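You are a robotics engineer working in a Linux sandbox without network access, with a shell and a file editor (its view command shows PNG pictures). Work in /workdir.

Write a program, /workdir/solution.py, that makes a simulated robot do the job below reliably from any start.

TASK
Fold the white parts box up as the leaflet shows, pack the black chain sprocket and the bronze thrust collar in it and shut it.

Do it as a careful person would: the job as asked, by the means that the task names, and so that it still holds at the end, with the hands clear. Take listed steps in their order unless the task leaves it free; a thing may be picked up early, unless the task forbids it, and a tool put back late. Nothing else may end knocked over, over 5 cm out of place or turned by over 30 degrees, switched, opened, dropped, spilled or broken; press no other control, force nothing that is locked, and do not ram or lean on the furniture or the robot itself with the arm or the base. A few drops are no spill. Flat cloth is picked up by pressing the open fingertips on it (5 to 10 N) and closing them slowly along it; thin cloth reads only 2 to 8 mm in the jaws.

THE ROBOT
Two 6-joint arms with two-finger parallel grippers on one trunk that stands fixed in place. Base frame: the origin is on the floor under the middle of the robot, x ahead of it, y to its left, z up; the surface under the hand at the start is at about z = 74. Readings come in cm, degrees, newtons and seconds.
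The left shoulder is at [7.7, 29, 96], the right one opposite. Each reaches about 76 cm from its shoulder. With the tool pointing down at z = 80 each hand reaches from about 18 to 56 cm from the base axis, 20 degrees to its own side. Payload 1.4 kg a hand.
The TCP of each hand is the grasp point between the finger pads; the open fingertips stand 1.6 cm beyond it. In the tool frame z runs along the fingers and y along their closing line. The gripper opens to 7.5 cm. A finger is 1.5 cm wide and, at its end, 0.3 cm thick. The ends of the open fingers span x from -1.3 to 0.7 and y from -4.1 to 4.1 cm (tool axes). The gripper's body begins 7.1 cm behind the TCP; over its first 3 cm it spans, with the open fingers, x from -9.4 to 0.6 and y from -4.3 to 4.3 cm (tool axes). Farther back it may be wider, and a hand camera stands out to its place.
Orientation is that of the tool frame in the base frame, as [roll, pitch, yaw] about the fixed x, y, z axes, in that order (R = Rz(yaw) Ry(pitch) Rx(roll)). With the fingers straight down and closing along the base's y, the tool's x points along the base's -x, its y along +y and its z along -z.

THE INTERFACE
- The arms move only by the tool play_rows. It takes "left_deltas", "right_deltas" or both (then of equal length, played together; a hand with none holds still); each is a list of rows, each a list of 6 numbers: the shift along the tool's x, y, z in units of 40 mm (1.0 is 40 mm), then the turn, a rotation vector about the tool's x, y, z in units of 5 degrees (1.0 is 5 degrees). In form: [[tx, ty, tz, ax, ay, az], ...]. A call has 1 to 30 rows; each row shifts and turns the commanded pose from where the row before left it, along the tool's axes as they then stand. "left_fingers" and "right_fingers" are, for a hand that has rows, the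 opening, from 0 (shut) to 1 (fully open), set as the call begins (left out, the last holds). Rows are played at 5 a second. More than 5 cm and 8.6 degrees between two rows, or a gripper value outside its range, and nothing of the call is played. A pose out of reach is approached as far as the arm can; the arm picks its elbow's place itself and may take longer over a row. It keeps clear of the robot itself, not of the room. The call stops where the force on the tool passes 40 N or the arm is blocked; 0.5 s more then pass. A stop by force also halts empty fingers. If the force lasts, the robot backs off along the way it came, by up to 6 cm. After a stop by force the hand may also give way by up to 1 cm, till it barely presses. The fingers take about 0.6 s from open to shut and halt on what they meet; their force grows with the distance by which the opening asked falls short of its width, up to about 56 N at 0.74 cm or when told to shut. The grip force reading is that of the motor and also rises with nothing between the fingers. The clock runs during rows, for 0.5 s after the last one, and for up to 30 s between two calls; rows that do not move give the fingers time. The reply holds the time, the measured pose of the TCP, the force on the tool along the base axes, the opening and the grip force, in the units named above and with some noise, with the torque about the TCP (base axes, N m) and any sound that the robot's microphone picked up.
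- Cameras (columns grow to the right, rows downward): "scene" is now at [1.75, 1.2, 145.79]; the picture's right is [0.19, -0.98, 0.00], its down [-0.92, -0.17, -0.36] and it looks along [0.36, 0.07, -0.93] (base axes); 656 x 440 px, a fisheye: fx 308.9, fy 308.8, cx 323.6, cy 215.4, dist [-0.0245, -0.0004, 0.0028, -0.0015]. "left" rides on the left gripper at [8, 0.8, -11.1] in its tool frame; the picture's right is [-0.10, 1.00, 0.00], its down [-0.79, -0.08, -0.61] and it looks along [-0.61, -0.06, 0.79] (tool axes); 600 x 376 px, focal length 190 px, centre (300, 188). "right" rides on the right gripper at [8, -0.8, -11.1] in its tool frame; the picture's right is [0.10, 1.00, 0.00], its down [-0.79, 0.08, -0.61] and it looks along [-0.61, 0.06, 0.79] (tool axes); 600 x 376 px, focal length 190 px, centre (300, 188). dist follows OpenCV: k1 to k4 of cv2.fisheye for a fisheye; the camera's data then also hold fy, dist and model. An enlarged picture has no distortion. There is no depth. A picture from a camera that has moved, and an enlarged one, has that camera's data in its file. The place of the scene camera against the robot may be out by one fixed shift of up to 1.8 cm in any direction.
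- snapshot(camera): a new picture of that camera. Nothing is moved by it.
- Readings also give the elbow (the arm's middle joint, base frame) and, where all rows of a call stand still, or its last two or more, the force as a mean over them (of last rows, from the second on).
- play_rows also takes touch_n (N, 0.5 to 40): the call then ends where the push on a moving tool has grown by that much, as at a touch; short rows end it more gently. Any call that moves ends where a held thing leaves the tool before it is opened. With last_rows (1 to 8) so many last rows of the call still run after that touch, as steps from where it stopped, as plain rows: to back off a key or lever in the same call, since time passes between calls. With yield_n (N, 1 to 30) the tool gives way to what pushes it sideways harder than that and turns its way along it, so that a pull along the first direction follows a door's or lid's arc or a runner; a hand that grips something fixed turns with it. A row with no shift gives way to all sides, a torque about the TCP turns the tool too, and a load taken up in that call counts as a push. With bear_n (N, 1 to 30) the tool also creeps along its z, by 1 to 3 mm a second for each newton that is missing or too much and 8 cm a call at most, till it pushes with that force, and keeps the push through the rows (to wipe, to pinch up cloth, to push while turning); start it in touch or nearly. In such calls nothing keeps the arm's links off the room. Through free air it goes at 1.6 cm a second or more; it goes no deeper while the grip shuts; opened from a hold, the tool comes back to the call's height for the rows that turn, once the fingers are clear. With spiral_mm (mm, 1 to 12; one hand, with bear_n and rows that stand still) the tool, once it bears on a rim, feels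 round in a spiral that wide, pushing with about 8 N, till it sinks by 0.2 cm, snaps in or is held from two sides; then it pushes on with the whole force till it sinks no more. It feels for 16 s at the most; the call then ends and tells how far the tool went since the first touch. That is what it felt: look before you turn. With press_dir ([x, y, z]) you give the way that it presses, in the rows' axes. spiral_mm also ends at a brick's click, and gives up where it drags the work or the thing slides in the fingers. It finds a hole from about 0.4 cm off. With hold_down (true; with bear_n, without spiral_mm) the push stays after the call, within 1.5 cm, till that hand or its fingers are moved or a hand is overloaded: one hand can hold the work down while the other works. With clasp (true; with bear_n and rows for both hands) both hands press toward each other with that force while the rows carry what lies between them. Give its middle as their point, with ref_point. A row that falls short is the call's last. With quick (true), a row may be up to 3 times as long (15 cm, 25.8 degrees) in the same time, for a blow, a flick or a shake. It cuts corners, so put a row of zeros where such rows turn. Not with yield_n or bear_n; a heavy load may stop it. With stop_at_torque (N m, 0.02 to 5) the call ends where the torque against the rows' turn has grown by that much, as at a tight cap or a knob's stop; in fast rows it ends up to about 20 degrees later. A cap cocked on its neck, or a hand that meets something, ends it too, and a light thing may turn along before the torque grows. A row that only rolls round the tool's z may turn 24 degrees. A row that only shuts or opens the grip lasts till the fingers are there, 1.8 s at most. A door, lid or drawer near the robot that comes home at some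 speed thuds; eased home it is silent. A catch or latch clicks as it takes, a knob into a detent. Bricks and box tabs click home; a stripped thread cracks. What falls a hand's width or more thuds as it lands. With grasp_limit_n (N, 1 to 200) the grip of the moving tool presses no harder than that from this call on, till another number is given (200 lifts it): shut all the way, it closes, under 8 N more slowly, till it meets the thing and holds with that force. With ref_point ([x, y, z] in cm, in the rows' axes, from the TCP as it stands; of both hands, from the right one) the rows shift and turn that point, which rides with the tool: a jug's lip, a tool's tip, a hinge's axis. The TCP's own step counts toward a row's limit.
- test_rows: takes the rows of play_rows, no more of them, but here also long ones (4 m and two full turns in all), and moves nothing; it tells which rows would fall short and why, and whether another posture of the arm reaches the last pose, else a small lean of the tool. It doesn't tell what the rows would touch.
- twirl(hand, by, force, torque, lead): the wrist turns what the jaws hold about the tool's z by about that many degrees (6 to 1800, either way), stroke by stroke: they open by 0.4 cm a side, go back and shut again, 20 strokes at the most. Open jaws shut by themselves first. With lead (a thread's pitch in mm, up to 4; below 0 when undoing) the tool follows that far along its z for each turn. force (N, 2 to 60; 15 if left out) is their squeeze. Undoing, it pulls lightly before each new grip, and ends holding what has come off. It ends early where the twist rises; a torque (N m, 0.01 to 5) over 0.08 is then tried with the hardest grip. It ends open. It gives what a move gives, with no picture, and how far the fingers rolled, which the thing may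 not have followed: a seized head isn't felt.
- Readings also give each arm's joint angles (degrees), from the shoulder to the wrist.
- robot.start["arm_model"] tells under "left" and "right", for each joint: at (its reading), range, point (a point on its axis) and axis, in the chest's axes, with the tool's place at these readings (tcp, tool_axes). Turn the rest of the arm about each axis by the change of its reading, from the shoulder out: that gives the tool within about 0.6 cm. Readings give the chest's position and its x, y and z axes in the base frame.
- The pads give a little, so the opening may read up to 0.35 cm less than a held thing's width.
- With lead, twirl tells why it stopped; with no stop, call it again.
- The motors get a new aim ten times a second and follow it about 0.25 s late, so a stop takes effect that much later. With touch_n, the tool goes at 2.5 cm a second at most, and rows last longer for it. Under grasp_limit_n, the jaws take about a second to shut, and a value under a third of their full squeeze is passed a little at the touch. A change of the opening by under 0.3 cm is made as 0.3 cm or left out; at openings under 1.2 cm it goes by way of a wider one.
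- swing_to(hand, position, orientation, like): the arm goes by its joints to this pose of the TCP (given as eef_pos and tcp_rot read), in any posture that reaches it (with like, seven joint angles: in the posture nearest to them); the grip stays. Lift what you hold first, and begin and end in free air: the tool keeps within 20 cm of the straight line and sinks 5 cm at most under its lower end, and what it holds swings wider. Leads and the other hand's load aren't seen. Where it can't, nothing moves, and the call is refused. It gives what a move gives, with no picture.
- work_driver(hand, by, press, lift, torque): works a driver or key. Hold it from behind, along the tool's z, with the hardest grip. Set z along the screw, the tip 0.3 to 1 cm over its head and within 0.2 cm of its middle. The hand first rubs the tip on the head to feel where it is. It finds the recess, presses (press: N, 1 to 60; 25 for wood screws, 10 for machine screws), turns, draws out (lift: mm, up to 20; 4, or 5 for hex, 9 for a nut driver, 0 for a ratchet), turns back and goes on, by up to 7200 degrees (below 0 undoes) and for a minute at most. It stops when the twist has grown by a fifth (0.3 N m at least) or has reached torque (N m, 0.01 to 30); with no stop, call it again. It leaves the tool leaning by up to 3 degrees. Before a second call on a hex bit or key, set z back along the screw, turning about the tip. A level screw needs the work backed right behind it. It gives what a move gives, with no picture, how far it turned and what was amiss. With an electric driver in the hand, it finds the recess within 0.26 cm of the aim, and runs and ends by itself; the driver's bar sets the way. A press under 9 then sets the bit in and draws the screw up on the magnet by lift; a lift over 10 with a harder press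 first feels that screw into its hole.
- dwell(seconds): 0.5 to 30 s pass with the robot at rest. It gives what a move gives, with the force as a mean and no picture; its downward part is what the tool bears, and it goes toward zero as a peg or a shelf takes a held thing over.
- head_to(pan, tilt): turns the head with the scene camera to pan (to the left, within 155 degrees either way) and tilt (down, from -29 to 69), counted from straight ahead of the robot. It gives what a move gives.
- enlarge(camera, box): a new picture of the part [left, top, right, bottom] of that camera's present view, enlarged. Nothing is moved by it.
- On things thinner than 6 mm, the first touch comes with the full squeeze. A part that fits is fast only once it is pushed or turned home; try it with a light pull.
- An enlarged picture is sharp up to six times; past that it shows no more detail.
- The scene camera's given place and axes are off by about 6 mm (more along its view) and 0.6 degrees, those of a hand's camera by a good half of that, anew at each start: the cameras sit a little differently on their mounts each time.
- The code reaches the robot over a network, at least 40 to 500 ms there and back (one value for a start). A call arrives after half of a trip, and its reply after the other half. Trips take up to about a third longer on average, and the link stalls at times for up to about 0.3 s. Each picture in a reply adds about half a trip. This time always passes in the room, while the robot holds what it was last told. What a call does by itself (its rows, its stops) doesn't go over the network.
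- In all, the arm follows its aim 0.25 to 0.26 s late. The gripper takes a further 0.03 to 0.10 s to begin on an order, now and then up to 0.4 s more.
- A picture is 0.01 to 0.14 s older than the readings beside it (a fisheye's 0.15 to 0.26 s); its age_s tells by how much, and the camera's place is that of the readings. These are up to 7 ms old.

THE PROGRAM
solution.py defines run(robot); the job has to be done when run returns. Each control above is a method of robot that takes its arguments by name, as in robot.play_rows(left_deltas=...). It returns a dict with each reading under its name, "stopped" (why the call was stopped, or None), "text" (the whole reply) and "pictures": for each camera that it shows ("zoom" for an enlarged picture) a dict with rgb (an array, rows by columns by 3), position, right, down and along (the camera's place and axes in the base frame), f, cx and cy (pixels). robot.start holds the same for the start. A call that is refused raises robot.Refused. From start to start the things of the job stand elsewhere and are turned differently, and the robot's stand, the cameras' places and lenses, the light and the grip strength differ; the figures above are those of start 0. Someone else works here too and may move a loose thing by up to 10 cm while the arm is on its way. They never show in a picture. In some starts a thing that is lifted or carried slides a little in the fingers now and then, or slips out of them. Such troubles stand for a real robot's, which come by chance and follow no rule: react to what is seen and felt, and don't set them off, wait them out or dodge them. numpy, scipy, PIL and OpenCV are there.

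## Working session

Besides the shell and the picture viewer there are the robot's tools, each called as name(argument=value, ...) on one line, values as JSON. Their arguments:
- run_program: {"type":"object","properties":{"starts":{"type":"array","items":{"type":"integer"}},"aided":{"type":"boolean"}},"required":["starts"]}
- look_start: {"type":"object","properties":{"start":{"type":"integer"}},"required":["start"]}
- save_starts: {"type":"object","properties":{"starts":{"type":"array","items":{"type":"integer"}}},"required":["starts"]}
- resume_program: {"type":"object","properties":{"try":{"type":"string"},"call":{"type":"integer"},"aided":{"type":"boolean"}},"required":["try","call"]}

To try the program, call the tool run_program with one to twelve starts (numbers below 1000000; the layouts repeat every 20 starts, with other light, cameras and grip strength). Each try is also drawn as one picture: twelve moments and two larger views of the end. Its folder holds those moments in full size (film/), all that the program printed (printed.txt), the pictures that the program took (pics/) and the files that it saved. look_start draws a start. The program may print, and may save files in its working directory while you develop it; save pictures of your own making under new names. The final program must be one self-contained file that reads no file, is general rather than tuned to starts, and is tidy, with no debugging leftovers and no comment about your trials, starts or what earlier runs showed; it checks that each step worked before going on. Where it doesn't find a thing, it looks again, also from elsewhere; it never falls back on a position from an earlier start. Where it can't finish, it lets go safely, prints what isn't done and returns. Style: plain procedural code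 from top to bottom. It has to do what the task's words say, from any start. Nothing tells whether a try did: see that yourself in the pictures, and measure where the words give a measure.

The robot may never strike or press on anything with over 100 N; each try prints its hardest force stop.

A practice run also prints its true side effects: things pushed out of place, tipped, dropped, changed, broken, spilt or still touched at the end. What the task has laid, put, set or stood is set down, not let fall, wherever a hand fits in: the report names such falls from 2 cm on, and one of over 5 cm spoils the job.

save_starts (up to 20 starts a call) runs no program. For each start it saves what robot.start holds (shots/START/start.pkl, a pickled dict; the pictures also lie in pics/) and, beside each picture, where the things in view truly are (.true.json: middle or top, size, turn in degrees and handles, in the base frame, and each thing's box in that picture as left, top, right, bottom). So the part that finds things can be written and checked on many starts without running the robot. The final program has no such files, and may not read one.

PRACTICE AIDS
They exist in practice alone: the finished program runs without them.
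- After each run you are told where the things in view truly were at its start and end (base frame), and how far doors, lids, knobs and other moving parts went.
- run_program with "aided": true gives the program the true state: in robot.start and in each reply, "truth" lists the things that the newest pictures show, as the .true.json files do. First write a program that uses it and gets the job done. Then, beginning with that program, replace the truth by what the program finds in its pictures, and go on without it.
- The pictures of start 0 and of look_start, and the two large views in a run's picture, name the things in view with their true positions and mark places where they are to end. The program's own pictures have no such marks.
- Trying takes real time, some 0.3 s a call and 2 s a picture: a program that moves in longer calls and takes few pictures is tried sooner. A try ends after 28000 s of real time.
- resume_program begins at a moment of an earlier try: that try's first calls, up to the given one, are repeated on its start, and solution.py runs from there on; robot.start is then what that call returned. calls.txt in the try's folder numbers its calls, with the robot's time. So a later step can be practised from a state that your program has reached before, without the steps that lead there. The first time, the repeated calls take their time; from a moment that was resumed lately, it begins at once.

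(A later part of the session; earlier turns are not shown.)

```bash
cd /workdir; cat src/h_two.py src/k_pack.py src/l_lid.py src/m_steps.py src/n_main.py
```

```text
# ---------------------------------------------------------------- folding with one hand while the other holds the blank

def on_panel(name, point, angles):
    """A point of the flat blank and its panel's axes, in the box frame, with creases at these angles."""
    x = np.r_[0, 0, 0, S.x[3:]]
    for crease, degrees in angles.items():
        x[SLOT[crease]] = np.radians(degrees)
    turn, shift = (frames[NAMES.index(name)] for frames in panel_frames(x)[:2])
    return turn @ point + shift - [0, 0, TABLE], turn


def with_holder(work, held, free, v, lean):
    """Ways to take the poses held while the other hand presses on the blank at v, leaning towards +v."""
    ways = []
    for heading in (0, 180):
        hold = np.array([0, v, 2 * HALF_CARD]) + 2 * pointing(heading)[:, 0], pointing(heading, lean, 90)
        holder = [hold] * len(held) + [over(hold)] * len(free)
        way = SimpleNamespace(**vars(work), hold=hold, ready=free[0])
        way.poses = [(work.arm, held + free, 3.5), (other(work.arm), holder, 0)]
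        ways.append(way)
    return ways


def over(pose):
    """The pose drawn back along the fingers until they clear the walls."""
    point, R = pose
    return point - R[:, 2] * (8 - point[2]) / -R[2, 2], R


def hold_blank(way):
    holder = other(way.arm)
    travel(holder, *over(way.hold), 0, alone=False)
    touch_down(holder, way.hold, 12)


def release_blank(way):
    move(other(way.arm), [(way.hold[0] + [0, 0, 0.5], way.hold[1])], force=[0, 0, 0], rows=2)
    move(other(way.arm), [over(way.hold)])
    park(other(way.arm))


EAR_START = 32  # closing the open fingers at this angle takes a straight ear along


def on_ear(work, degrees, up=0):
    """The pose with the fingers astride the ear's top edge."""
    _, s, t = work.name
    point, turn = on_panel(work.name, [s * (11.3 + up), t * 11.1, 0], {work.name: degrees, ("side", s): 82 + up})
    x, z = np.array([0, work.facing, 0]), np.array([-s, 0, 0])
    return point, turn @ np.c_[x, np.cross(z, x), z]


def ways_to_turn(ear):
    ways = []
    for arm in S.arms.values():
        for facing in (-1, 1):
            work = SimpleNamespace(arm=arm, name=ear, facing=facing)
            held, free = [on_ear(work, x) for x in (EAR_START, 90, 150)], [on_ear(work, x, 6) for x in (EAR_START, 90)]
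            ways += with_holder(work, held, free, *((20, 10) if ear[2] < 0 else (-10.5, -30)))
    return ways


def fold_ear(ways, goal):
    """Turns an ear in by its top edge and overbends it until it stays at about the goal."""
    name, top = ways[0].name, None
    for _ in range(4):
        way = arrive(ways)
        arm = way.arm
        if angle(name) > goal - 7:
            return
        start = max(angle(name), EAR_START)
        top = min(top + goal - angle(name), 152) if top else goal / KEPT
        S.doubt = {name: (0, 115)}
        hold_blank(way)
        move(arm, [on_ear(way, start, up) for up in (6, 3, 0)], opening=OPEN if start < 60 else 4)
        move(arm, [on_ear(way, start)], opening=0, rows=4, grasp_limit_n=20)
        move(arm, [on_ear(way, x) for x in arc(start, top, 7.5)], turn_speed=40, rows=(top - start) // 7.5 + 27)
        move(arm, [on_ear(way, x) for x in arc(top, goal, 7.5)], turn_speed=40)
        move(arm, [on_ear(way, goal)], opening=3.5, rows=2)
        move(arm, [on_ear(way, goal, 6)])
        release_blank(way)
        expect(name, goal)
    raise Failed(f"the {name} won't stay in")


# The roll (the sum of the angles of the wall top's two creases), how far down the inner wall the
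# fingertip is, the tool's lean and its opening. Sliding towards the wall's end draws the top over.
ROLL_PATH = ((45, 2.0, -40, 4.4), (70, 2.2, -35, 4.4), (95, 2.5, -28, 4.4), (120, 3.0, -15, 4.4), (135, 3.3, -5, 4.4),
             (138, 3.4, 0, 3.3), (152, 3.7, 0, 2.7), (165, 4.0, 0, 2.0), (175, 4.2, 0, 1.3))


def behind(way, front, roll, radius=2.0, lean=-40, opening=0):
    """The pose with the inner fingertip behind the inner wall, or under its end while that is low."""
    lead = np.interp(roll, [0, 18, 45, 100], [0, 9, 9, 0])
    edge = on_panel("inner", [-1.2 * way.side, -19.2, -HALF_CARD],
                    {"front": front, "top": roll / 2 - lead, "inner": roll / 2 + lead})[0]
    downward = -slope(way, max(front + roll, 103 + lean))
    depth = min(np.interp(front + roll, [60, 110], [2, 5.36 - radius]), (edge[2] - 0.4) / max(-downward[2], 0.01))
    return edge + depth * downward + slope(way, lean) * (opening / 2 + 0.25 * (front + roll < 140)), leaning(way, lean)


def astride(way, height):
    """The pose with the fingers astride the rolled wall."""
    return np.array([-1.2 * way.side, -7.33, height]), leaning(way, 0)


def on_side(way, degrees, up=0):
    """The pose with the other hand's fingers astride a side wall, leaning towards the lid."""
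    R = spin(1, way.side * np.radians(90 - degrees)) @ pointing(90, 38, 90)
    return on_panel(("side", way.side), [way.side * 10.7, 3.1, 0], {("side", way.side): degrees})[0] - up * R[:, 2], R


def ways_to_roll():
    ways = []
    for arm, side in product(S.arms.values(), (-1, 1)):
        way = SimpleNamespace(arm=arm, name="inner", heading=90 - 90 * side, out=np.array([0, -1.0, 0]), side=side)
        way.ready = np.array([0, -15, 10]), leaning(way, -15)
        poses = [way.ready, behind(way, 0, 18), behind(way, 45, 30)] + [behind(way, 90, *ROLL_PATH[k]) for k in (0, 4)]
        holder = [on_side(way, 77, 5)] + [on_side(way, 77)] * 2 + [on_side(way, 91)] * 3 + [on_side(way, 91, 5)]
        way.poses = [(arm, poses + [astride(way, 1.5), astride(way, 8.5)], 3.5), (other(arm), holder, 3)]
        ways.append(way)
    return ways


def roll_front(ways):
    """Raises the front wall and rolls the inner wall down over the ears until its tabs click.

    The other hand holds a side wall upright, as a stop for the front wall.
    """
    way = arrive(ways)
    arm, holder, side = way.arm, other(way.arm), angle(("side", way.side))
    front, roll = angle("front"), angle("top") + angle("inner")
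    travel(holder, *on_side(way, side, 5), 4.5, alone=False)
    move(holder, [on_side(way, side)])
    move(holder, [on_side(way, side)], opening=0, rows=4, force=[0, 0, -6])
    loosen(POSE, [0.5, 0.5, 0.02])
    look(arm)
    point, R = behind(way, front, roll)
    move(arm, [(point + [0, -4, 5], R)], opening=0, rows=6)
    move(arm, [(point + [0, -2.5, 0.3], R), (point, R)], speed=6)
    states = [(x, roll + (x - front) / 5) for x in arc(front, 70, 12)]
    move(arm, [behind(way, *state) for state in states], speed=5)
    for opening in (2.2, 4.4):
        move(arm, [behind(way, *states[-1], opening=opening)], opening=opening)
    move(holder, [on_side(way, 91)], speed=2, rows=5)
    S.heard = ""
    for state in ROLL_PATH:
        if state[0] > roll:
            press = np.interp(state[0], [45, 95, 135, 165], [0, 3, 4, 8])
            move(arm, [behind(way, 90, *state)], opening=state[3], speed=3, force=[0, 0, -press], grasp_limit_n=30)
    for _ in range(3):
        move(arm, [astride(way, 1.4)], opening=0, rows=6, force=[0, 4, -10])
        if "click" in S.heard:
            break
        move(arm, [astride(way, 2)], opening=1.5, rows=3, force=[0, 3, 0])
        move(arm, [astride(way, 4)])
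        move(arm, [astride(way, 4)], opening=0, rows=4, grasp_limit_n=10)
        move(arm, [astride(way, 3.5)], speed=1, force=[0, 3, -18], rows=4)
        move(arm, [astride(way, 1.8)], speed=1.5, force=[0, 3, -20], rows=4)
    zoom()
    move(arm, [astride(way, 1.5)], force=[0, 0, 0], rows=2)
    move(arm, [astride(way, 1.5)], opening=3, rows=3)
    move(arm, [astride(way, 8.5)])
    move(holder, [on_side(way, 90)], opening=3.5, force=[0, 0, 0], rows=3)
    move(holder, [on_side(way, 90, 5)])
    park(holder)
    zoom()
    for name in ("front", "top", "inner", ("side", -1), ("side", 1), ("ear", -1, -1), ("ear", 1, -1)):
        S.x[SLOT[name]] = np.pi / 2
    expect("front", 90)


# ---------------------------------------------------------------- handling the parts

HUB_GRIP = 0.5  # the fingertips' height for taking a part by its hub, just over its flange


def grips(arm, places):
    """The least leaning way to hold a part that suits all these places: a tool orientation for each."""
    points = np.array([[[*place, TABLE + height] for place in places] for height in (HUB_GRIP, 9)])
    back = [np.degrees(np.arctan2(*(arm.base[:2] - place)[::-1])) for place in places]
    for lean in sorted(range(-15, 46, 5), key=abs):
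        for turn in (0, 20, -20, 45, -45, 70, -70):
            R = np.array([pointing(x + turn, lean, x + turn) for x in back])
            q = aims_for(arm, points, np.stack([R, R]))
            centres, radii = balls(arm, q, OPEN)
            if slack(arm, q).min() > 5 and (room_gap(centres) - radii).min() > 1.2:
                return R
    raise Failed("a part is out of reach")


def take(arm, part, R):
    """Looks at a part from near by, takes it by its hub and lifts it a little."""
    travel(arm, *to_box(np.r_[part.place, TABLE + 9], R), OPEN)
    for height in (6, HUB_GRIP):
        places = find_discs(picture(arm.hand), *(part.place[:, None] + np.arange(-9, 9, 0.2)))
        places = [place for place in places if norm(place - part.place) < 4]
        if not places:
            raise Failed("a part isn't where it was")
        part.place = places[0]
        point, turn = to_box(np.r_[part.place, TABLE + height], R)
        move(arm, [(np.r_[point[:2], max(height, 3)], turn), (point, turn)], speed=6)
    miss = where(arm) - point
    move(arm, [(point - miss * (norm(miss) > 0.3), turn)], opening=0, rows=5, grasp_limit_n=45)
    move(arm, [(point + [0, 0, 1.5], turn)], speed=5)
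    check_grip(arm)


def check_grip(arm):
    if not 1.8 < arm.opening < 5.8:
        raise Failed("the part isn't in the fingers")


def set_down(arm, point, R):
    """Lowers the part in the fingers until it bears on what lies at this point, and lets go."""
    touch_down(arm, (point + [0, 0, HUB_GRIP], R), 3, speed=6)
    check_grip(arm)
    move(arm, [(point + [0, 0, HUB_GRIP], R)], force=[0, 0, 0], opening=arm.opening + 1.4, rows=3)
    move(arm, [(point + [0, 0, 9], R)])


def put_aside():
    """Moves the parts to the right, off the blank's way and within easy reach."""
    arm = S.arms["right"]
    spots = np.stack(np.meshgrid(np.arange(S.table_edge + 6, 52), np.arange(max(S.table_end + 6, -33), -10)), -1).reshape(-1, 2)
    spots = spots[abs(norm(spots - arm.base[:2]) - 34) < 11]
    for part, second in (S.parts, S.parts[::-1]):
        rim = blank_rims(S.x[None, POSE])[0, :, :2]
        free = spots[(norm(spots - second.place) > 9) & (norm(spots[:, None] - rim).min(1) > 6)]
        worth = norm(free - [33, 10]) - 0.15 * norm(free - part.place)
        upright = grips(arm, [part.place])[0, 2, 2] < -0.999
        if len(free) and not (upright and norm(part.place - [33, 10]) > worth.max() - 3):
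            spot = free[worth.argmax()]
            start, end = grips(arm, [part.place, spot])
            take(arm, part, start)
            move(arm, [to_box(np.r_[part.place, TABLE + 2.7], start), to_box(np.r_[spot, TABLE + 2.7], end)], speed=12)
            set_down(arm, *to_box(np.r_[spot, TABLE], end))
            part.place = spot


def ways_to_pack():
    """The two parts side by side on the floor, set in with the fingers closing across the box."""
    ways = []
    for R in map(pointing, (90, 270)):
        spots = [np.array([u, 0, 2 * HALF_CARD]) + R[:, 0] for u in (-3.2, 3.2)]
        poses = [(spot + [0, 0, up], R) for spot in spots for up in (HUB_GRIP, 9)]
        ways.append(SimpleNamespace(arm=S.arms["right"], spots=spots, R=R, ready=(np.array([0, 0, 10]), R),
                                    poses=[(S.arms["right"], poses, 4.5)]))
    return ways


def pack(ways):
    """Sets the parts into the box."""
    for k, part in enumerate(S.parts):
        if not part.packed:
            way = arrive(ways)
            arm, R = way.arm, grips(way.arm, [part.place])[0]
            take(arm, part, R)
            rise(arm, 7.5)
            move(arm, [(way.spots[k] + [0, 0, 7.2], way.R)], speed=14, turn_speed=40)
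            check_grip(arm)
            set_down(arm, way.spots[k], way.R)
            part.packed = True


# ---------------------------------------------------------------- shutting the lid

def lid_height():
    return on_panel("lid", [0, 27.49, 0], {})[0][2]


def by_flap(work, back, lid, flap, radius=2.6):
    """The pose with the fingers along the lid's flap."""
    point = on_panel("flap", [0, 27.49 + radius, 0], {"back": back, "lid": lid, "flap": flap})[0]
    return point + 2 * pointing(work.heading)[:, 0], leaning(work, back + lid + flap - 90)


def ways_to_lift():
    ways = []
    for arm in S.arms.values():
        for heading in (0, 180):
            way = SimpleNamespace(arm=arm, name="back", heading=heading, out=np.array([0, 1.0, 0]))
            way.ready = np.array([0, 22, 17]), pointing(heading)
            way.poses = [(arm, [way.ready, by_flap(way, 0, 0, 98), by_flap(way, 34, 14, 87), by_flap(way, 16, 6, 98, 7)], 4)]
            ways.append(way)
    return ways


def lift_lid(ways):
    """Lifts the lid by its flap until it stays clear of the table."""
    for _ in range(3):
        way = arrive(ways)
        S.safe_height = 16
        if lid_height() > 1.8:
            return
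        arm, flap = way.arm, angle("flap")
        start, top, rest = np.array([(angle("back"), angle("lid"), flap), (34, 14, 87), (16, 6, flap)])
        S.doubt = {"back": (0, 30)}
        move(arm, [by_flap(way, *start, radius) for radius in (7, 2.6)], opening=4)
        move(arm, [by_flap(way, *start)], opening=0, rows=4, grasp_limit_n=30)
        move(arm, [by_flap(way, *x) for x in np.linspace(start, top, 6)])
        move(arm, [by_flap(way, *top)], rows=HOLD_ROWS)
        move(arm, [by_flap(way, *x) for x in np.linspace(top, rest, 3)])
        move(arm, [by_flap(way, *rest)], opening=4, rows=2)
        move(arm, [by_flap(way, *rest, 7)])
        expect("back", 6)
    raise Failed("the lid won't stay up")


# The back wall's and the lid's angle, how far from its hinge the lid is pushed, and the tool's lean.
LID_PATH = ((20, 10, 12.5, -50), (32, 20, 12, -50), (46, 32, 10, -50), (58, 28, 6, -50), (70, 28, 4.5, -50),
            (90, 35, 4.5, -45), (90, 50, 4.5, -40), (90, 62, 6, -35), (90, 70, 7.5, -30))


def on_lid(work, back, lid, along, lean):
    """The pose with the shut fingertips on the lid's outer face."""
    point = on_panel("lid", [0, 13.14 + along, -HALF_CARD - 0.2], {"back": back, "lid": lid})[0]
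    return point, leaning(work, lean)


def ways_to_shut():
    ways = []
    for arm in S.arms.values():
        for heading, second in ((0, 0), (0, 180), (180, 0), (180, 180)):
            way = SimpleNamespace(arm=arm, name="lid", heading=heading, out=np.array([0, 1.0, 0]))
            way.guide, way.ready = pointing(second, 40, -90), (np.array([0, 22, 17]), pointing(heading))
            way.entry = [([0, v, w], leaning(way, lean)) for v, w, lean in ((31, 16, -30), (30, 0.7, -50), (26, 0.7, -50))]
            poses = [way.ready] + way.entry + [on_lid(way, *state) for state in LID_PATH[::2]]
            stop, push = ([0, -8.2, 3.5], way.guide), ([0, -6.5, 6.7], way.guide)
            way.poses = [(arm, poses, 0), (other(arm), [over(stop)] + [stop] * (len(poses) - 2) + [push], 0)]
            ways.append(way)
    return ways


def shut_lid(ways):
    """Pushes the back wall up and the lid over; the other hand stops the box and tucks the flap in."""
    way = arrive(ways)
    arm, guide, R = way.arm, other(way.arm), way.guide
    travel(guide, [0, -12, 8], R, 0, alone=False)
    move(guide, [([0, -10, 3.5], R), ([0, -8.2, 3.5], R)])
    S.doubt = {"back": (0, 92), "lid": (0, 92)}
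    move(arm, way.entry, opening=0)
    for state in LID_PATH:
        move(arm, [on_lid(way, *state)], speed=6)
    move(arm, [on_lid(way, 90, 74, 7.5, -30)], speed=2, force=[0, 0, -8], rows=4)
    zoom()
    move(guide, [([0, -10.5, 3.5], R), ([0, -10.5, 6.7], R)])
    move(guide, [([0, -5.8, 6.7], R)], speed=3, rows=10)
    zoom()
    move(guide, [([0, -12, 8], R)])
    move(arm, [on_lid(way, 90, 90, 7.5, -30)], speed=2, force=[0, 0, -15], rows=30)
    zoom()
    checkpoint('pressed')
    move(arm, [on_lid(way, 90, 78, 7.5, -30)], speed=2, force=[0, 0, 0], rows=6)
    move(arm, [on_lid(way, 90, 50, 7.5, -30)], speed=3, rows=6)
    zoom()


def list_steps():
    """Each step's function, the ways to do it and the angle at which its flap is to rest."""
    far = 1 if np.cos(S.x[2]) > 0 else -1
    steps = [(fold_flap, ways_to_fold("inner", low_only=True), 15)]
    steps += [(fold_flap, ways_to_fold(("side", s)), 74) for s in (far, -far)]
    steps += [(fold_ear, ways_to_turn(("ear", s, t)), 85) for t in (-1, 1) for s in (-far, far)]
    steps += [(roll_front, ways_to_roll())]
    steps += [(fold_flap, ways_to_fold(("wing", s)), 89) for s in (far, -far)]
    steps += [(fold_flap, ways_to_fold("flap"), 93)]
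    return steps + [(pack, ways_to_pack()), (lift_lid, ways_to_lift()), (shut_lid, ways_to_shut())]


def let_go():
    """Eases both hands off whatever they touch and parks them."""
    for arm in sorted(S.arms.values(), key=lambda arm: arm.force[2], reverse=True):
        point, R = pose_at(arm, arm.aim)
        if point[2] < TABLE + S.safe_height - 0.5:
            try:
                move(arm, [to_box(point, R)], opening=arm.opening + 4, force=[0, 0, 0], rows=3)
                move(arm, [to_box(point - R[:, 2] * min(4, TABLE + S.safe_height - point[2]), R)])
                rise(arm, S.safe_height + 1)
            except Failed as trouble:
                print(trouble)
        swing(arm, parked(arm, 0))


def attempt(step, *arguments):
    """Does a step; where it goes wrong, lets go, finds everything anew and tries again."""
    for tries_left in (2, 1, 0):
        try:
            return step(*arguments)
        except Failed as trouble:
            if not tries_left:
                raise
            print(f"{trouble}; trying again")
            let_go()
            find_box(12, 30)
            find_parts()
```

```bash
cd /workdir; cat dev/dbg0.py dev/dbg1.py; cat ck.py tr.sh tmp/f.sh tmp/run_roll.py; cat dry.py; cat mont.py
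```

```text
import pickle, time, json
np.set_printoptions(precision=2, suppress=True, linewidth=200)
def overlay(view,x,good=None,k=2):
    e=edges_in_view(view,x); im=cv2.resize(view.rgb[:,:,::-1],None,fx=k,fy=k,interpolation=cv2.INTER_CUBIC)
    for i in np.where(e.seen)[0]:
        cv2.circle(im,tuple(((e.pixels[i]+0.5)*k*4-2).round().astype(int).tolist()),5,(0,200,0) if good is None or good[i] else (0,0,255),-1,shift=2)
    return im
import sys, base64, zlib
LOG=[]; CALLS=[0]
class Counting:
    def __init__(s,r): s.r=r; s.Refused=r.Refused; s.start=r.start
    def __getattr__(s,n):
        def f(**k):
            CALLS[0]+=1; r=getattr(s.r,n)(**k)
            if 'truth' in r: S.truth={t['name']:t for t in r['truth']}
            return r
        return f
_read=read
def read(reply):
    for l in reply['text'].split('\n'):
        if not l.startswith(('left_','right_','chest','head','time_s','left joints','right joints','stops so far')): trace('  >>',l[:200])
    S.time=reply['time_s']; S.grip={h:reply[h+'_gripper_force'] for h in HANDS}
    if 'out of reach' in reply['text']: trace('SHORT ROW')
    return _read(reply)
TN={'front':'front wall','top':'wall top','inner':'inner wall','back':'back wall','lid':'lid','flap':'lid flap'}
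for s,a in ((-1,'left'),(1,'right')):
    TN['side',s]=a+' side'; TN['wing',s]=a+' lid wing'; TN['ear',s,-1]=a+' front ear'; TN['ear',s,1]=a+' back ear'
def short(n): return n if isinstance(n,str) else n[0][0]+''.join('-+'[k>0] for k in n[1:])
def true_x():
    x=S.x.copy(); T=getattr(S,'truth',{}); b=T.get('white parts box')
    for n,t in TN.items():
        if 'white parts box '+t in T: x[SLOT[n]]=np.radians(T['white parts box '+t]['now'])
    if b: x[:3]=b['centre'][0],b['centre'][1],np.radians(b['yaw'])
    else:
        _,_,ax,pv=panel_frames(np.r_[0,0,0,x[3:]])
        for n in ('back','front','lid','inner','flap'):
            t=T.get('white parts box '+TN[n])
            if t:
                k=NAMES.index(n); x[2]=np.arctan2(t['axis'][1],t['axis'][0])-np.arctan2(ax[k][1],ax[k][0]); x[:2]=t['pivot'][:2]-(spin(2,x[2])@pv[k])[:2]; break
    if x[SLOT['front']]<0.8 and 'white parts box wall top' in T and 'white parts box inner wall' in T: x[SLOT['inner']]+=x[SLOT['top']]; x[SLOT['top']]=0
    x[2]=S.x[2]+(x[2]-S.x[2]+np.pi)%(2*np.pi)-np.pi
    return x
def state():
    T=getattr(S,'truth',{}); b=T.get('white parts box')
    return ' '.join(f"{short(n)}={T['white parts box '+t]['now']:.0f}" for n,t in TN.items() if 'white parts box '+t in T and abs(T['white parts box '+t]['now'])>1.5)+(f" B{b['centre']},{b['yaw']:.0f},{b['tilt']}" if b else '')
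TRACE=open('trace.txt','w')
def trace(*a): print(*a,file=TRACE,flush=True)
def say(tag,out=False):
    trace('==',f'{S.time:.0f} #{CALLS[0]}',tag,state())
    if out: print(f'{S.time:.0f} #{CALLS[0]}',tag,state())
def savelog(): pickle.dump((S.arms,LOG,S.table_edge),open('log.pkl','wb'))
_play=play
def play(arm,aims,**k):
    try: r=None; _play(arm,aims,**k); r=True
    except Failed as e: r=False; err=e
    f=sys._getframe(1)
    while f.f_code.co_name in('move','glide','<listcomp>'): f=f.f_back
    at=k.get('at',TIP); aim=(pose_at(arm,arm.aim,at)[0]-[S.x[0],S.x[1],TABLE])@spin(2,S.x[2])
    trace(f'#{CALLS[0]} {f.f_code.co_name}:{f.f_lineno-f.f_code.co_firstlineno}',arm.hand[0],aim.round(1),'d',(where(arm,at)-aim).round(1),'F',(arm.felt@spin(2,S.x[2])).round(),f'op {arm.opening:.2f} g {S.grip[arm.hand]:.0f}','' if r else 'STOP',state())
    if not r: raise err
_see=see
def see(view,creases,roughly=False):
    x0,c0=S.x.copy(),S.cov.copy(); t=time.time(); ok=_see(view,creases,roughly); xt=true_x(); d=S.x-xt; LOG.append((view,x0.copy(),c0.copy(),creases,xt,roughly))
    wrong={short(n):round(float(np.degrees(d[SLOT[n]])),1) for n in NAMES[1:] if abs(d[SLOT[n]])>0.035}
    msg=f"  look {len(LOG)-1} #{CALLS[0]} {view.name[0]} ok={ok} {S.good.sum() if ok else 0}/{S.share if ok else 0:.2f} dpose {d[:2].round(1)} {np.degrees(d[2]):.1f} {wrong} {time.time()-t:.1f}s "+state(); trace(msg)
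    if AIDED and (not ok and S.cov[0,0]>2.2 or ok and  (norm(d[:2])>3 or abs(d[2])>0.08 or abs(d[CREASES]).max()>0.15)):
        trace('VISION RESET'); S.x,S.cov=x0,c0; S.x[:17]=xt[:17]; S.x[:2]+=getattr(S,'off',0); S.x[PLAY]=0; forget(POSE,[.3,.3,.02]); forget(CREASES,.02); forget(PLAY,0.003)
        S.x,S.cov,_,S.good=fit(view,S.x,S.x,S.cov,(8,5,3,2)); S.share=0; return True
    if ok: S.off=d[:2]
    return ok
AIDED=True
def wrap(name):
    f=globals()[name]
    def g(*a,**k):
        r=f(*a,**k); say(name+' '+' '.join(short(x.name) + ' '+x.arm.hand[0] if hasattr(x,'name') and hasattr(x,'arm') else str(np.round(x,1)) for x in a if hasattr(x,'name') or isinstance(x,(int,float,np.ndarray)))); return r
    globals()[name]=g
for n in 'drag carry prise bend press_over fold_ear roll_front let_go pack lift_lid shut_lid'.split():
    if n in globals(): wrap(n)
def zoom(cen=(0,0,3),size=110):
    if not hasattr(S,'scene'): S.scene=make_view('scene',S.robot.snapshot(camera='scene')['pictures']['scene'])
    q=project(S.scene,S.scene.p,S.scene.R,to_room(cen,np.eye(3))[0])
    S.robot.enlarge(camera='scene',box=[int(q[0]-size/2),int(q[1]-size/2),int(q[0]+size/2),int(q[1]+size/2)])
def checkpoint(tag):
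    keep={k:v for k,v in vars(S).items() if k not in('robot','scene','seen','way','heard','next_steps')}
    pickle.dump((keep,CALLS[0]),open(f'ck_{tag}.pkl','wb')); say('CHECKPOINT '+tag); savelog()
def restore(robot,blob):
    keep,CALLS[0]=pickle.loads(zlib.decompress(base64.b64decode(blob))); vars(S).update(keep); S.robot=Counting(robot); S.way=None; S.heard=''; S.next_steps=[]; read(robot.start)
def begin(robot):
    global T0; T0=time.time()
    try:
        get_ready(Counting(robot))
        P=[S.truth[k]['centre'][:2] for k in ('black chain sprocket','bronze thrust collar') if k in getattr(S,'truth',{})]
        trace('room',S.table_edge,S.table_end,S.leaflet.foot,S.leaflet.half_width,S.leaflet.axes[:,0],[p.place for p in S.parts],P)
        for h in HANDS: trace("mount",S.x[MOUNT[h]][6:9],np.degrees(S.x[MOUNT[h]][9:]),np.degrees(S.x[MOUNT[h]][:6]))
        attempt(put_aside); trace('parts',[p.place for p in S.parts]); checkpoint('0')
    finally: savelog()
def resync(robot, blob, call):
    restore(robot, blob); CALLS[0] = call; S.next_steps=[]
    read(robot.start)
    for arm in S.arms.values():
        p, R = forward(arm, arm.q)[2:]
        swing(arm, inverse(arm, p + [0, 0, 1], R))
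    S.robot.snapshot(camera='scene'); read(S.robot.dwell(seconds=0.5)); S.x[:17] = true_x()[:17]
def do_steps(first=0,last=99):
    steps=list_steps()
    try:
        for k,(do,ways,*goal) in enumerate(steps):
            if first<=k<last:
                S.next_steps=[step[1] for step in steps[k+1:]]; _=0
                try: attempt(do,ways,*goal)
                except Failed as e:
                    print('STEP FAILED',k,e)
                    if k<6: raise
                    let_go(); S.doubt={}
                S.next_steps=[]; checkpoint(str(k+1))
    finally: savelog()

def finish(body):
    try: body()
    except Failed as e: print('FAILED',e)
    say('end',True); print('real',round(time.time()-T0))
T0=time.time()
# usage: ck.py RUN:START:tag ...  -> prints BLOBS (time -> blob) for embedding
import sys,glob,zlib,base64,pickle
out={}
for a in sys.argv[1:]:
    r,s,t=a.split(':'); f=glob.glob(f'runs/{int(r):03d}_*start{s}*/**/ck_{t}.pkl',recursive=True)
    f=[x for x in f if f'start{s}/' in x or f'start{s}_' in x][0]; b=open(f,'rb').read(); keep,call=pickle.loads(b)
    out[keep['time']]=base64.b64encode(zlib.compress(b)); print('call',call,f,file=sys.stderr)
print('BLOBS=%r'%out); print("def pick(robot): return BLOBS[min(BLOBS,key=lambda t:abs(t-robot.start['time_s']))]")
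#!/bin/bash
# tr.sh RUN START FROM TO  : trace lines between call numbers
awk -v a=$3 -v b=$4 '{ if (match($0,/#[0-9]+/)) n=substr($0,RSTART+1,RLENGTH-1)+0; if (n>=a && n<=b) print }' runs/$(printf %03d $1)_start$2/trace.txt | sed 's/  */ /g; s/\[ /[/g; s/ \]/]/g; s/\. / /g; s/\.\]/]/g' | cut -c1-${5:-170}
#!/bin/bash
sed 's/  */ /g; s/\[ /[/g; s/ \]/]/g; s/\. / /g; s/\.\]/]/g; s/ e[-+][-+]=[0-9-]*//g' | cut -c1-${1:-150}
def rolled_ok(): return min(S.truth.get('white parts box '+n,{'now':90})['now'] for n in ('front wall','wall top','inner wall'))>80
def run(robot):
    def body():
        restore(robot,pick(robot)); do_steps(7,8); read(S.robot.dwell(seconds=2)); say('rolled',True)
        if rolled_ok(): do_steps(8,99)
    finish(body)
# offline dry run: usage dry.py START [steps-expression]; ideal robot, no vision
import sys,json,pickle,glob,time,traceback
src=''.join(open(f).read() for f in sorted(glob.glob('src/[a-y]_*.py'))); exec(compile(src,'SRC','exec'))
np.set_printoptions(precision=1,suppress=True,linewidth=200)
n=int(sys.argv[1]); st=pickle.load(open(f'shots/{n}/start.pkl','rb')); T={}
for c in ['scene','left','right']:
    for t in json.load(open(f'shots/{n}/pics/000_{c}.true.json'))['things']: T[t['name']]=t
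LAY=[(39,14.9,6),(43.1,10.2,0),(40.1,18.2,12),(38.8,12.5,9),(31.2,20.8,-15),(38.7,28.8,0),(39.1,4.6,0),(43.4,20.4,14),(30,4,19),(32.4,17.6,30),(40.4,20.8,7),(28.4,18.3,-17),(40.9,16.2,-27),(39.6,19.6,-4),(32.9,12.2,-37),(31.9,14.1,25),(41.6,17.3,23),(30.7,15.1,-17),(28.8,29.9,-160),(33.8,5.4,-4)]
S.arms={h:make_arm(st,h) for h in HANDS}; read(dict(st,stopped=None)); x,y,a=LAY[n]; start_estimate(x,y,np.radians(a)); S.safe_height=8; S.next_steps=[]
try: R=json.load(open('tmp/room.json'))[str(n)]
except Exception: R=dict(edge=min(25,x-8),foot=[{0:65,8:48,6:51}.get(n,57),25],yaw=-90,parts=[T[k]['centre'][:2] for k in ('black chain sprocket','bronze thrust collar') if k in T])
S.table_edge=R['edge']; S.table_end=R['end']; S.leaflet=SimpleNamespace(foot=np.array([*R['foot'],TABLE]),axes=spin(2,np.radians(R['yaw']+90))@spin(1,np.radians(15))@spin(2,-np.pi/2),half_width=22)
S.parts=[SimpleNamespace(name='part%d'%i,place=np.array(p),packed=False) for i,p in enumerate(R['parts'])]
CLOCK=[0,0]; LAST=[None]
def panel_gap(c,r):
    turns,shifts=panel_frames(S.x)[:2]; out={}
    for k,nm in enumerate(NAMES):
        if abs(turns[k][2,2])>.99 and shifts[k][2]<TABLE+.5 and turns[k][2,2]>0: continue
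        p=(c-shifts[k])@turns[k]; o=np.array(PANELS[nm][3]); s=np.roll(o,-1,0)-o; w=s[:,::-1]*[1,-1]/norm(s)[:,None]
        b=np.maximum((p[...,:2]@w.T-(o*w).sum(1)).max(-1),0); out[nm]=(np.hypot(b,p[...,2])-r-.15).min()
    return out
def play(arm,aims,opening=None,force=None,at=TIP,**o):
    if opening is not None: arm.opening=max(opening,.2)
    if opening==0 and o.get('grasp_limit_n')==12: arm.opening=6.7
    Q=np.array(aims); Qt=Q+sag(arm,Q); c,r=balls(arm,Qt,arm.opening); c2,r2=balls(other(arm),other(arm).aim,other(arm).opening)
    w=[(norm(c[:,:,None]-c2)-r[:,None]-r2).min(),(room_gap(c)-r).min(),slack(arm,Q).min(),(c[:,2:,2]-r[2:]).min()-TABLE]
    f=sys._getframe(1)
    while f.f_code.co_name in('move','glide','<listcomp>','pin','touch_down','travel','rise','park'): f=f.f_back
    mine=f.f_locals.get('way',f.f_locals.get('work')); nm=getattr(mine,'name',None)
    skip=[k for k in NAMES if nm in lineage(k) or k in lineage(nm)[:3]*(nm in('inner','lid','flap','back'))] if nm and mine.arm is arm else []
    hit={k:round(float(g),1) for k,g in panel_gap(c,r).items() if g<0 and k not in skip and f.f_code.co_name not in('drag','carry')}
    if w[0]<5 or w[1]<.7 or w[2]<1 or w[3]<0 or hit: print('  TIGHT',f.f_code.co_name,f.f_lineno-f.f_code.co_firstlineno,arm.hand[0],'arms/room/joint/table',np.round(w,1),hit)
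    arm.aim=arm.sent=arm.q=Q[-1]; CLOCK[0]+=0.2*len(Q)+0.8*(1+(len(Q)-1)//30); CLOCK[1]+=1; return True
def look(arm): CLOCK[0]+=.6; S.doubt={}
S.doubt={}; S.way=None
def picture(c): return None
def find_discs(v,xs,ys): return [np.array([xs.mean(),ys.mean()])]
def see(*a,**k): return True
def fit_fingertips(v): pass
def check_grip(a): a.opening=2.8
def wrap(name):
    f=globals()[name]
    def g(*a,**k):
        t=time.time(); r=f(*a,**k)
        if name in('drag','carry'): print(' ',name,a[0].arm.hand[0],'to',S.x[:2],np.degrees(S.x[2]).round())
        elif name=='station': LAST[0]=r; CLOCK[0]+=time.time()-t
        else: print(f'{CLOCK[0]:.0f}s {CLOCK[1]}',name,getattr(a[0][0],'name','') if a else '',LAST[0] and LAST[0].arm.hand[0],f'cpu {time.time()-t:.1f}')
        return r
    globals()[name]=g
for k in 'drag carry station fold_flap fold_ear roll_front pack lift_lid shut_lid'.split():
    if k in globals(): wrap(k)
_prise=prise
def prise(work):
    _prise(work)
    if work.name=='inner': S.x[SLOT['inner']]=np.radians(18)
def why(ways,box):
    box=np.array([[box[0],box[1],np.radians(box[2])]]); turn,shift=spin(2,box[0,2]),np.r_[box[0,:2],TABLE]
    for way in sorted(ways,key=lambda w:-margins(w,box)[0])[:4]:
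        out=[]; B=[]
        for arm,poses,op in way.poses:
            p,R=map(np.array,zip(*poses)); q=aims_for(arm,p@turn.T+shift,turn@R); sl=slack(arm,q); k=sl.argmin(); room=np.degrees(np.minimum(q[k]-arm.limits[:,0],arm.limits[:,1]-q[k]))
            c,r=balls(arm,q,op); B.append(c); out.append(f'{arm.hand[0]} slack {sl.min():.0f}@{k} J{room.argmin()+1 if room.min()<=sl.min()+.01 else "str"} room {(room_gap(c)-r).min():.1f}')
        if len(B)==2: g=(norm(B[0][:,:,None]-B[1][:,None])-r[:,None]-r).min((1,2)); out.append(f'gap {g}')
        print('   ',*out)
def survey(ways):
    boxes=np.stack(np.meshgrid(np.arange(26,47,1.5),np.arange(-12,36,3.),np.radians(np.arange(-48,49,8))),-1).reshape(-1,3); P,S.parts=S.parts,[]; boxes=boxes[blank_margins(boxes)>.7]; S.parts=P
    m=np.max([margins(w,boxes) for w in ways],0); o=m.argmax(); print('  n>1',(m>1).sum(),'of',len(m),'best',boxes[o,:2],np.degrees(boxes[o,2]).round(),m[o].round(1)); return boxes,m
def zoom(*a): pass
checkpoint=zoom
for arm in S.arms.values(): arm.aim=arm.sent=arm.q=parked(arm,0); arm.adrift=False; arm.force=np.zeros(3)
for arm in S.arms.values(): calibrate(arm)
put_aside(); print('parts',[np.round(p).tolist() for p in R['parts']],[p.place.round().tolist() for p in S.parts],round(CLOCK[0]))
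exec(sys.argv[2] if len(sys.argv)>2 else open('tmp/steps.py').read())
import sys,glob,cv2,numpy as np
# usage: mont.py run pattern [first:last] [cols] [width]
d=sorted(glob.glob(f'runs/{int(sys.argv[1]):03d}_*'))[0]; fs=sorted(glob.glob(f'{d}/pics/*{sys.argv[2]}*.png'),key=lambda f:int(f.split('/')[-1].split('_')[0]))
if len(sys.argv)>3: fs=eval(f'fs[{sys.argv[3]}]') if ':' in sys.argv[3] else [fs[int(i)] for i in sys.argv[3].split(',')]
cols=int(sys.argv[4]) if len(sys.argv)>4 else 3; W=int(sys.argv[5]) if len(sys.argv)>5 else 440
ims=[]
for f in fs:
    im=cv2.imread(f); im=cv2.resize(im,(W,int(W*im.shape[0]/im.shape[1])),interpolation=cv2.INTER_AREA); im=(255*(im/255.)**0.8).astype(np.uint8)
    cv2.putText(im,f.split('/')[-1][:-4],(4,14),0,.5,(0,255,255)); ims.append(im)
rows=[]
for i in range(0,len(ims),cols):
    r=ims[i:i+cols];H=max(x.shape[0] for x in r); r=[cv2.copyMakeBorder(x,0,H-x.shape[0],0,0,0) for x in r]; r+=[r[0]*0]*(cols-len(r)); rows.append(np.hstack(r))
cv2.imwrite('tmp/a.png',np.vstack(rows)); print(len(fs))
```

```bash
cd /workdir; ./tr.sh 41 18 247 292 400 | tmp/f.sh 220
```

```text
#248 park:3 r [4.9 47.7 23.6] d [0.1 0.2 0.4] F [-4 0 2] op 7.50 g 0 inner=18 s-=79 s+=77 B[35.5, 8.8, 74.2],176,0
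#249 travel:9 l [-0 -15 10] d [-0.1 0.7 -0.5] F [-1 0 2] op 7.49 g 0 inner=18 s-=79 s+=77 B[35.5, 8.8, 74.2],176,0
 look 0 #250 l ok=True 231/0.96 dpose [0 0.2] -0.6 {} 0.2s inner=18 s-=79 s+=77 B[35.5, 8.8, 74.2],176,0
#251 travel:9 r [9.3 6.2 6.9] d [0.3 0.1 -0.1] F [-0 0 3] op 4.50 g 0 inner=18 s-=79 s+=77 B[35.5, 8.8, 74.2],176,0
#252 roll_front:9 r [8.4 3.1 3.1] d [-0.2 0.3 0] F [1 5 2] op 4.50 g 0 inner=18 s-=79 s+=77 B[35.5, 8.8, 74.2],176,0
#253 roll_front:10 r [8.4 3.1 3.1] d [-0.1 0.3 -0.1] F [2 4 8] op 0.21 g 54 inner=18 s-=79 s+=76 B[35.6, 8.8, 74.1],176,0
 look 1 #254 l ok=True 174/0.96 dpose [0.1 0.1] -0.7 {} 0.1s inner=18 s-=79 s+=76 B[35.6, 8.8, 74.1],176,0
#255 roll_front:14 l [-1.2 -22.3 5.2] d [-0.1 0.2 -0.1] F [6 3 1] op 0.00 g 40 inner=18 s-=79 s+=76 B[35.7, 8.8, 74.1],176,0
#256 roll_front:15 l [-1.2 -18.3 0.2] d [-0.4 -0.4 -0] F [-3 -6 1] op 0.00 g 40 inner=18 s-=79 s+=76 B[35.7, 8.8, 74.1],176,0
#257 roll_front:17 l [-1.2 -9.5 7.9] d [-0.2 -0.2 -0.8] F [-4 -3 -1] op 0.00 g 40 front=71 top=6 inner=25 s-=79 s+=76 B[35.8, 8.6, 74.1],175,0
#258 roll_front:19 l [-1.2 -10.3 7.2] d [-0.5 -0.1 -0.5] F [4 1 1] op 2.19 g 0 front=72 top=5 inner=24 s-=78 s+=76 B[35.8, 8.6, 74.1],175,0
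#259 roll_front:19 l [-1.2 -11.1 6.5] d [-0.5 -0.2 -0.4] F [5 -0 1] op 4.39 g 0 front=72 top=5 inner=24 s-=78 s+=76 B[35.8, 8.6, 74.1],175,0
#260 roll_front:20 r [7.6 3.1 3.2] d [0.1 0.3 -0.1] F [4 2 6] op 0.21 g 55 front=71 top=5 inner=24 s-=78 s+=90 B[35.8, 8.6, 74.2],175,0
#261 roll_front:25 l [-1.2 -8.1 6.3] d [-0.3 -0.8 -0.5] F [-5 -6 -1] op 4.36 g 0 front=90 top=9 inner=25 s-=78 s+=91 B[35.9, 8.3, 74.1],174,0
#262 roll_front:25 l [-1.2 -7.1 5.9] d [-0.4 -1.6 -0.1] F [-3 -9 5] op 4.37 g 0 front=91 top=16 inner=33 s-=78 s+=91 B[35.9, 8.3, 74.1],174,0
#263 roll_front:25 l [-1.2 -6.6 5] d [-0.4 -1.8 0.8] F [1 -10 10] op 4.37 g 0 front=91 top=31 inner=37 s-=78 s+=91 B[36.0, 8.3, 74.1],174,0
#264 roll_front:25 l [-1.2 -6.5 4.1] d [-0.4 -1.9 2] F [2 -9 20] op 4.36 g 0 front=91 top=34 inner=45 s-=79 s+=91 B[36.0, 8.3, 74.1],174,0
#265 roll_front:25 l [-1.2 -6.8 3.5] d [-0.4 -1.6 2.8] F [3 -8 22] op 4.35 g 0 front=91 top=36 inner=54 s-=80 s+=91 B[36.0, 8.3, 74.1],174,0
#266 roll_front:25 l [-1.2 -6.3 3.5] d [-0.4 -1.4 2.9] F [3 -7 21] op 3.26 g 0 front=91 top=38 inner=54 s-=81 s+=91 B[36.0, 8.2, 74.1],174,0
#267 roll_front:25 l [-1.2 -6.5 2.6] d [-0.2 -0.7 3.4] F [-1 -2 30] op 2.62 g 0 front=91 top=42 inner=54 s-=82 s+=91 B[36.0, 8.2, 74.1],174,0
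#268 roll_front:25 l [-1.2 -6.8 1.9] d [-0 -0.2 3.6] F [-1 -1 33] op 2.10 g 0 front=91 top=43 inner=62 s-=83 s+=91 B[36.0, 8.2, 74.1],174,0
#269 roll_front:25 l [-1.2 -7 -0.4] d [-0.3 0.5 3.2] F [1 -2 30] op 1.76 g 27 front=90 top=90 inner=73 s-=89 s+=91 B[36.0, 8.3, 74.1],174,0
#270 roll_front:27 l [-1.2 -7.3 1.4] d [-0.5 0.7 1.6] F [-0 -4 14] op 1.21 g 47 front=90 top=71 inner=102 s-=89 s+=91 B[36.0, 8.3, 74.1],174,0
#271 roll_front:30 l [-1.2 -7.3 2] d [-0.8 0.8 0.6] F [-0 -1 -1] op 1.52 g 2 front=90 top=74 inner=96 s-=88 s+=91 B[36.0, 8.3, 74.1],174,0
#272 roll_front:31 l [-1.2 -7.3 4] d [-0.6 0.7 -1] F [-1 -0 -6] op 1.53 g 3 front=89 top=74 inner=95 s-=88 s+=91 B[36.0, 8.3, 74.2],174,0
#273 roll_front:32 l [-1.2 -7.3 4] d [-0.6 0.7 -0.9] F [-1 -2 -7] op 1.27 g 12 front=90 top=72 inner=100 s-=88 s+=91 B[36.0, 8.3, 74.2],174,0
#274 roll_front:33 l [-1.2 -7.3 3.5] d [-0.8 0.8 -0.7] F [0 0 18] op 1.30 g 13 front=90 top=72 inner=101 s-=88 s+=91 B[36.0, 8.3, 74.1],174,0
#275 roll_front:34 l [-1.2 -7.3 1.8] d [-0.8 0.6 -1.4] F [-0 -2 17] op 1.14 g 6 front=90 top=70 inner=108 s-=88 s+=92 B[36.0, 8.3, 74.1],174,0
#276 roll_front:27 l [-1.2 -7.3 1.4] d [-0.8 0.5 -0.9] F [1 -2 12] op 0.84 g 55 front=90 top=71 inner=109 s-=88 s+=91 B[36.0, 8.3, 74.1],174,0
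#277 roll_front:30 l [-1.2 -7.3 2] d [-0.6 0.6 -0.5] F [1 -1 -2] op 1.54 g 0 front=90 top=72 inner=107 s-=88 s+=91 B[36.0, 8.3, 74.1],174,0
#278 roll_front:31 l [-1.2 -7.3 4] d [-0.7 0.6 -0.3] F [0 -1 -2] op 1.54 g 0 front=90 top=72 inner=107 s-=88 s+=91 B[36.0, 8.3, 74.1],174,0
#279 roll_front:32 l [-1.2 -7.3 4] d [-0.6 0.4 -0.3] F [-0 -2 -0] op 0.91 g 12 front=90 top=72 inner=108 s-=88 s+=91 B[36.0, 8.3, 74.2],174,0
 >> heard: click, click
#280 roll_front:33 l [-1.2 -7.3 3.5] d [-0.8 0.4 -1.2] F [-0 -1 16] op 0.96 g 13 front=90 top=80 inner=100 s-=89 s+=91 B[36.0, 8.3, 74.1],174,0
#281 roll_front:34 l [-1.2 -7.3 1.8] d [-0.9 0.4 -1.4] F [-0 -2 18] op 0.92 g 12 front=90 top=80 inner=100 s-=89 s+=91 B[36.0, 8.4, 74.1],175,0
#282 roll_front:27 l [-1.2 -7.3 1.4] d [-0.9 0.4 -0.9] F [-0 -2 12] op 0.84 g 55 front=90 top=80 inner=100 s-=89 s+=91 B[36.0, 8.4, 74.1],175,0
#285 roll_front:36 l [-1.2 -7.3 1.5] d [-0.7 0.3 -1] F [-3 2 -2] op 0.84 g 55 front=90 top=80 inner=100 s-=89 s+=91 B[36.0, 8.4, 74.1],175,0
#286 roll_front:37 l [-1.2 -7.3 1.5] d [0.1 -0.1 -0.9] F [-3 1 -2] op 3.04 g 0 front=90 top=80 inner=99 s-=89 s+=91 B[36.0, 8.4, 74.1],175,0
#287 roll_front:38 l [-1.2 -7.3 8.5] d [-0.1 -0.1 -0.4] F [-1 1 -2] op 3.04 g 0 front=90 top=80 inner=99 s-=89 s+=91 B[36.0, 8.4, 74.1],175,0
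#288 roll_front:39 r [7.6 3.1 3.2] d [-0.2 0.6 -0.3] F [-3 -3 -1] op 3.51 g 0 front=90 top=80 inner=99 s-=89 s+=91 B[35.9, 8.3, 74.2],175,0
#289 roll_front:40 r [7.6 6.2 7.1] d [-0.3 0 0.1] F [-1 -4 -2] op 3.51 g 0 front=90 top=80 inner=99 s-=89 s+=91 B[35.9, 8.3, 74.2],175,0
#290 rise:5 r [7.6 6.2 8] d [-0.2 0.1 0] F [2 -0 -3] op 3.51 g 0 front=90 top=80 inner=99 s-=89 s+=91 B[35.9, 8.3, 74.2],175,0
#291 park:3 r [4.7 48.7 23.6] d [0.2 0.3 0.1] F [-1 -1 -2] op 3.51 g 0 front=90 top=80 inner=99 s-=89 s+=91 B[35.9, 8.3, 74.2],175,0
== 625 #292 roll_front front=90 top=80 inner=99 s-=89 s+=91 B[35.9, 8.3, 74.2],175,0
== 625 #292 CHECKPOINT 8 front=90 top=80 inner=99 s-=89 s+=91 B[35.9, 8.3, 74.2],175,0
```

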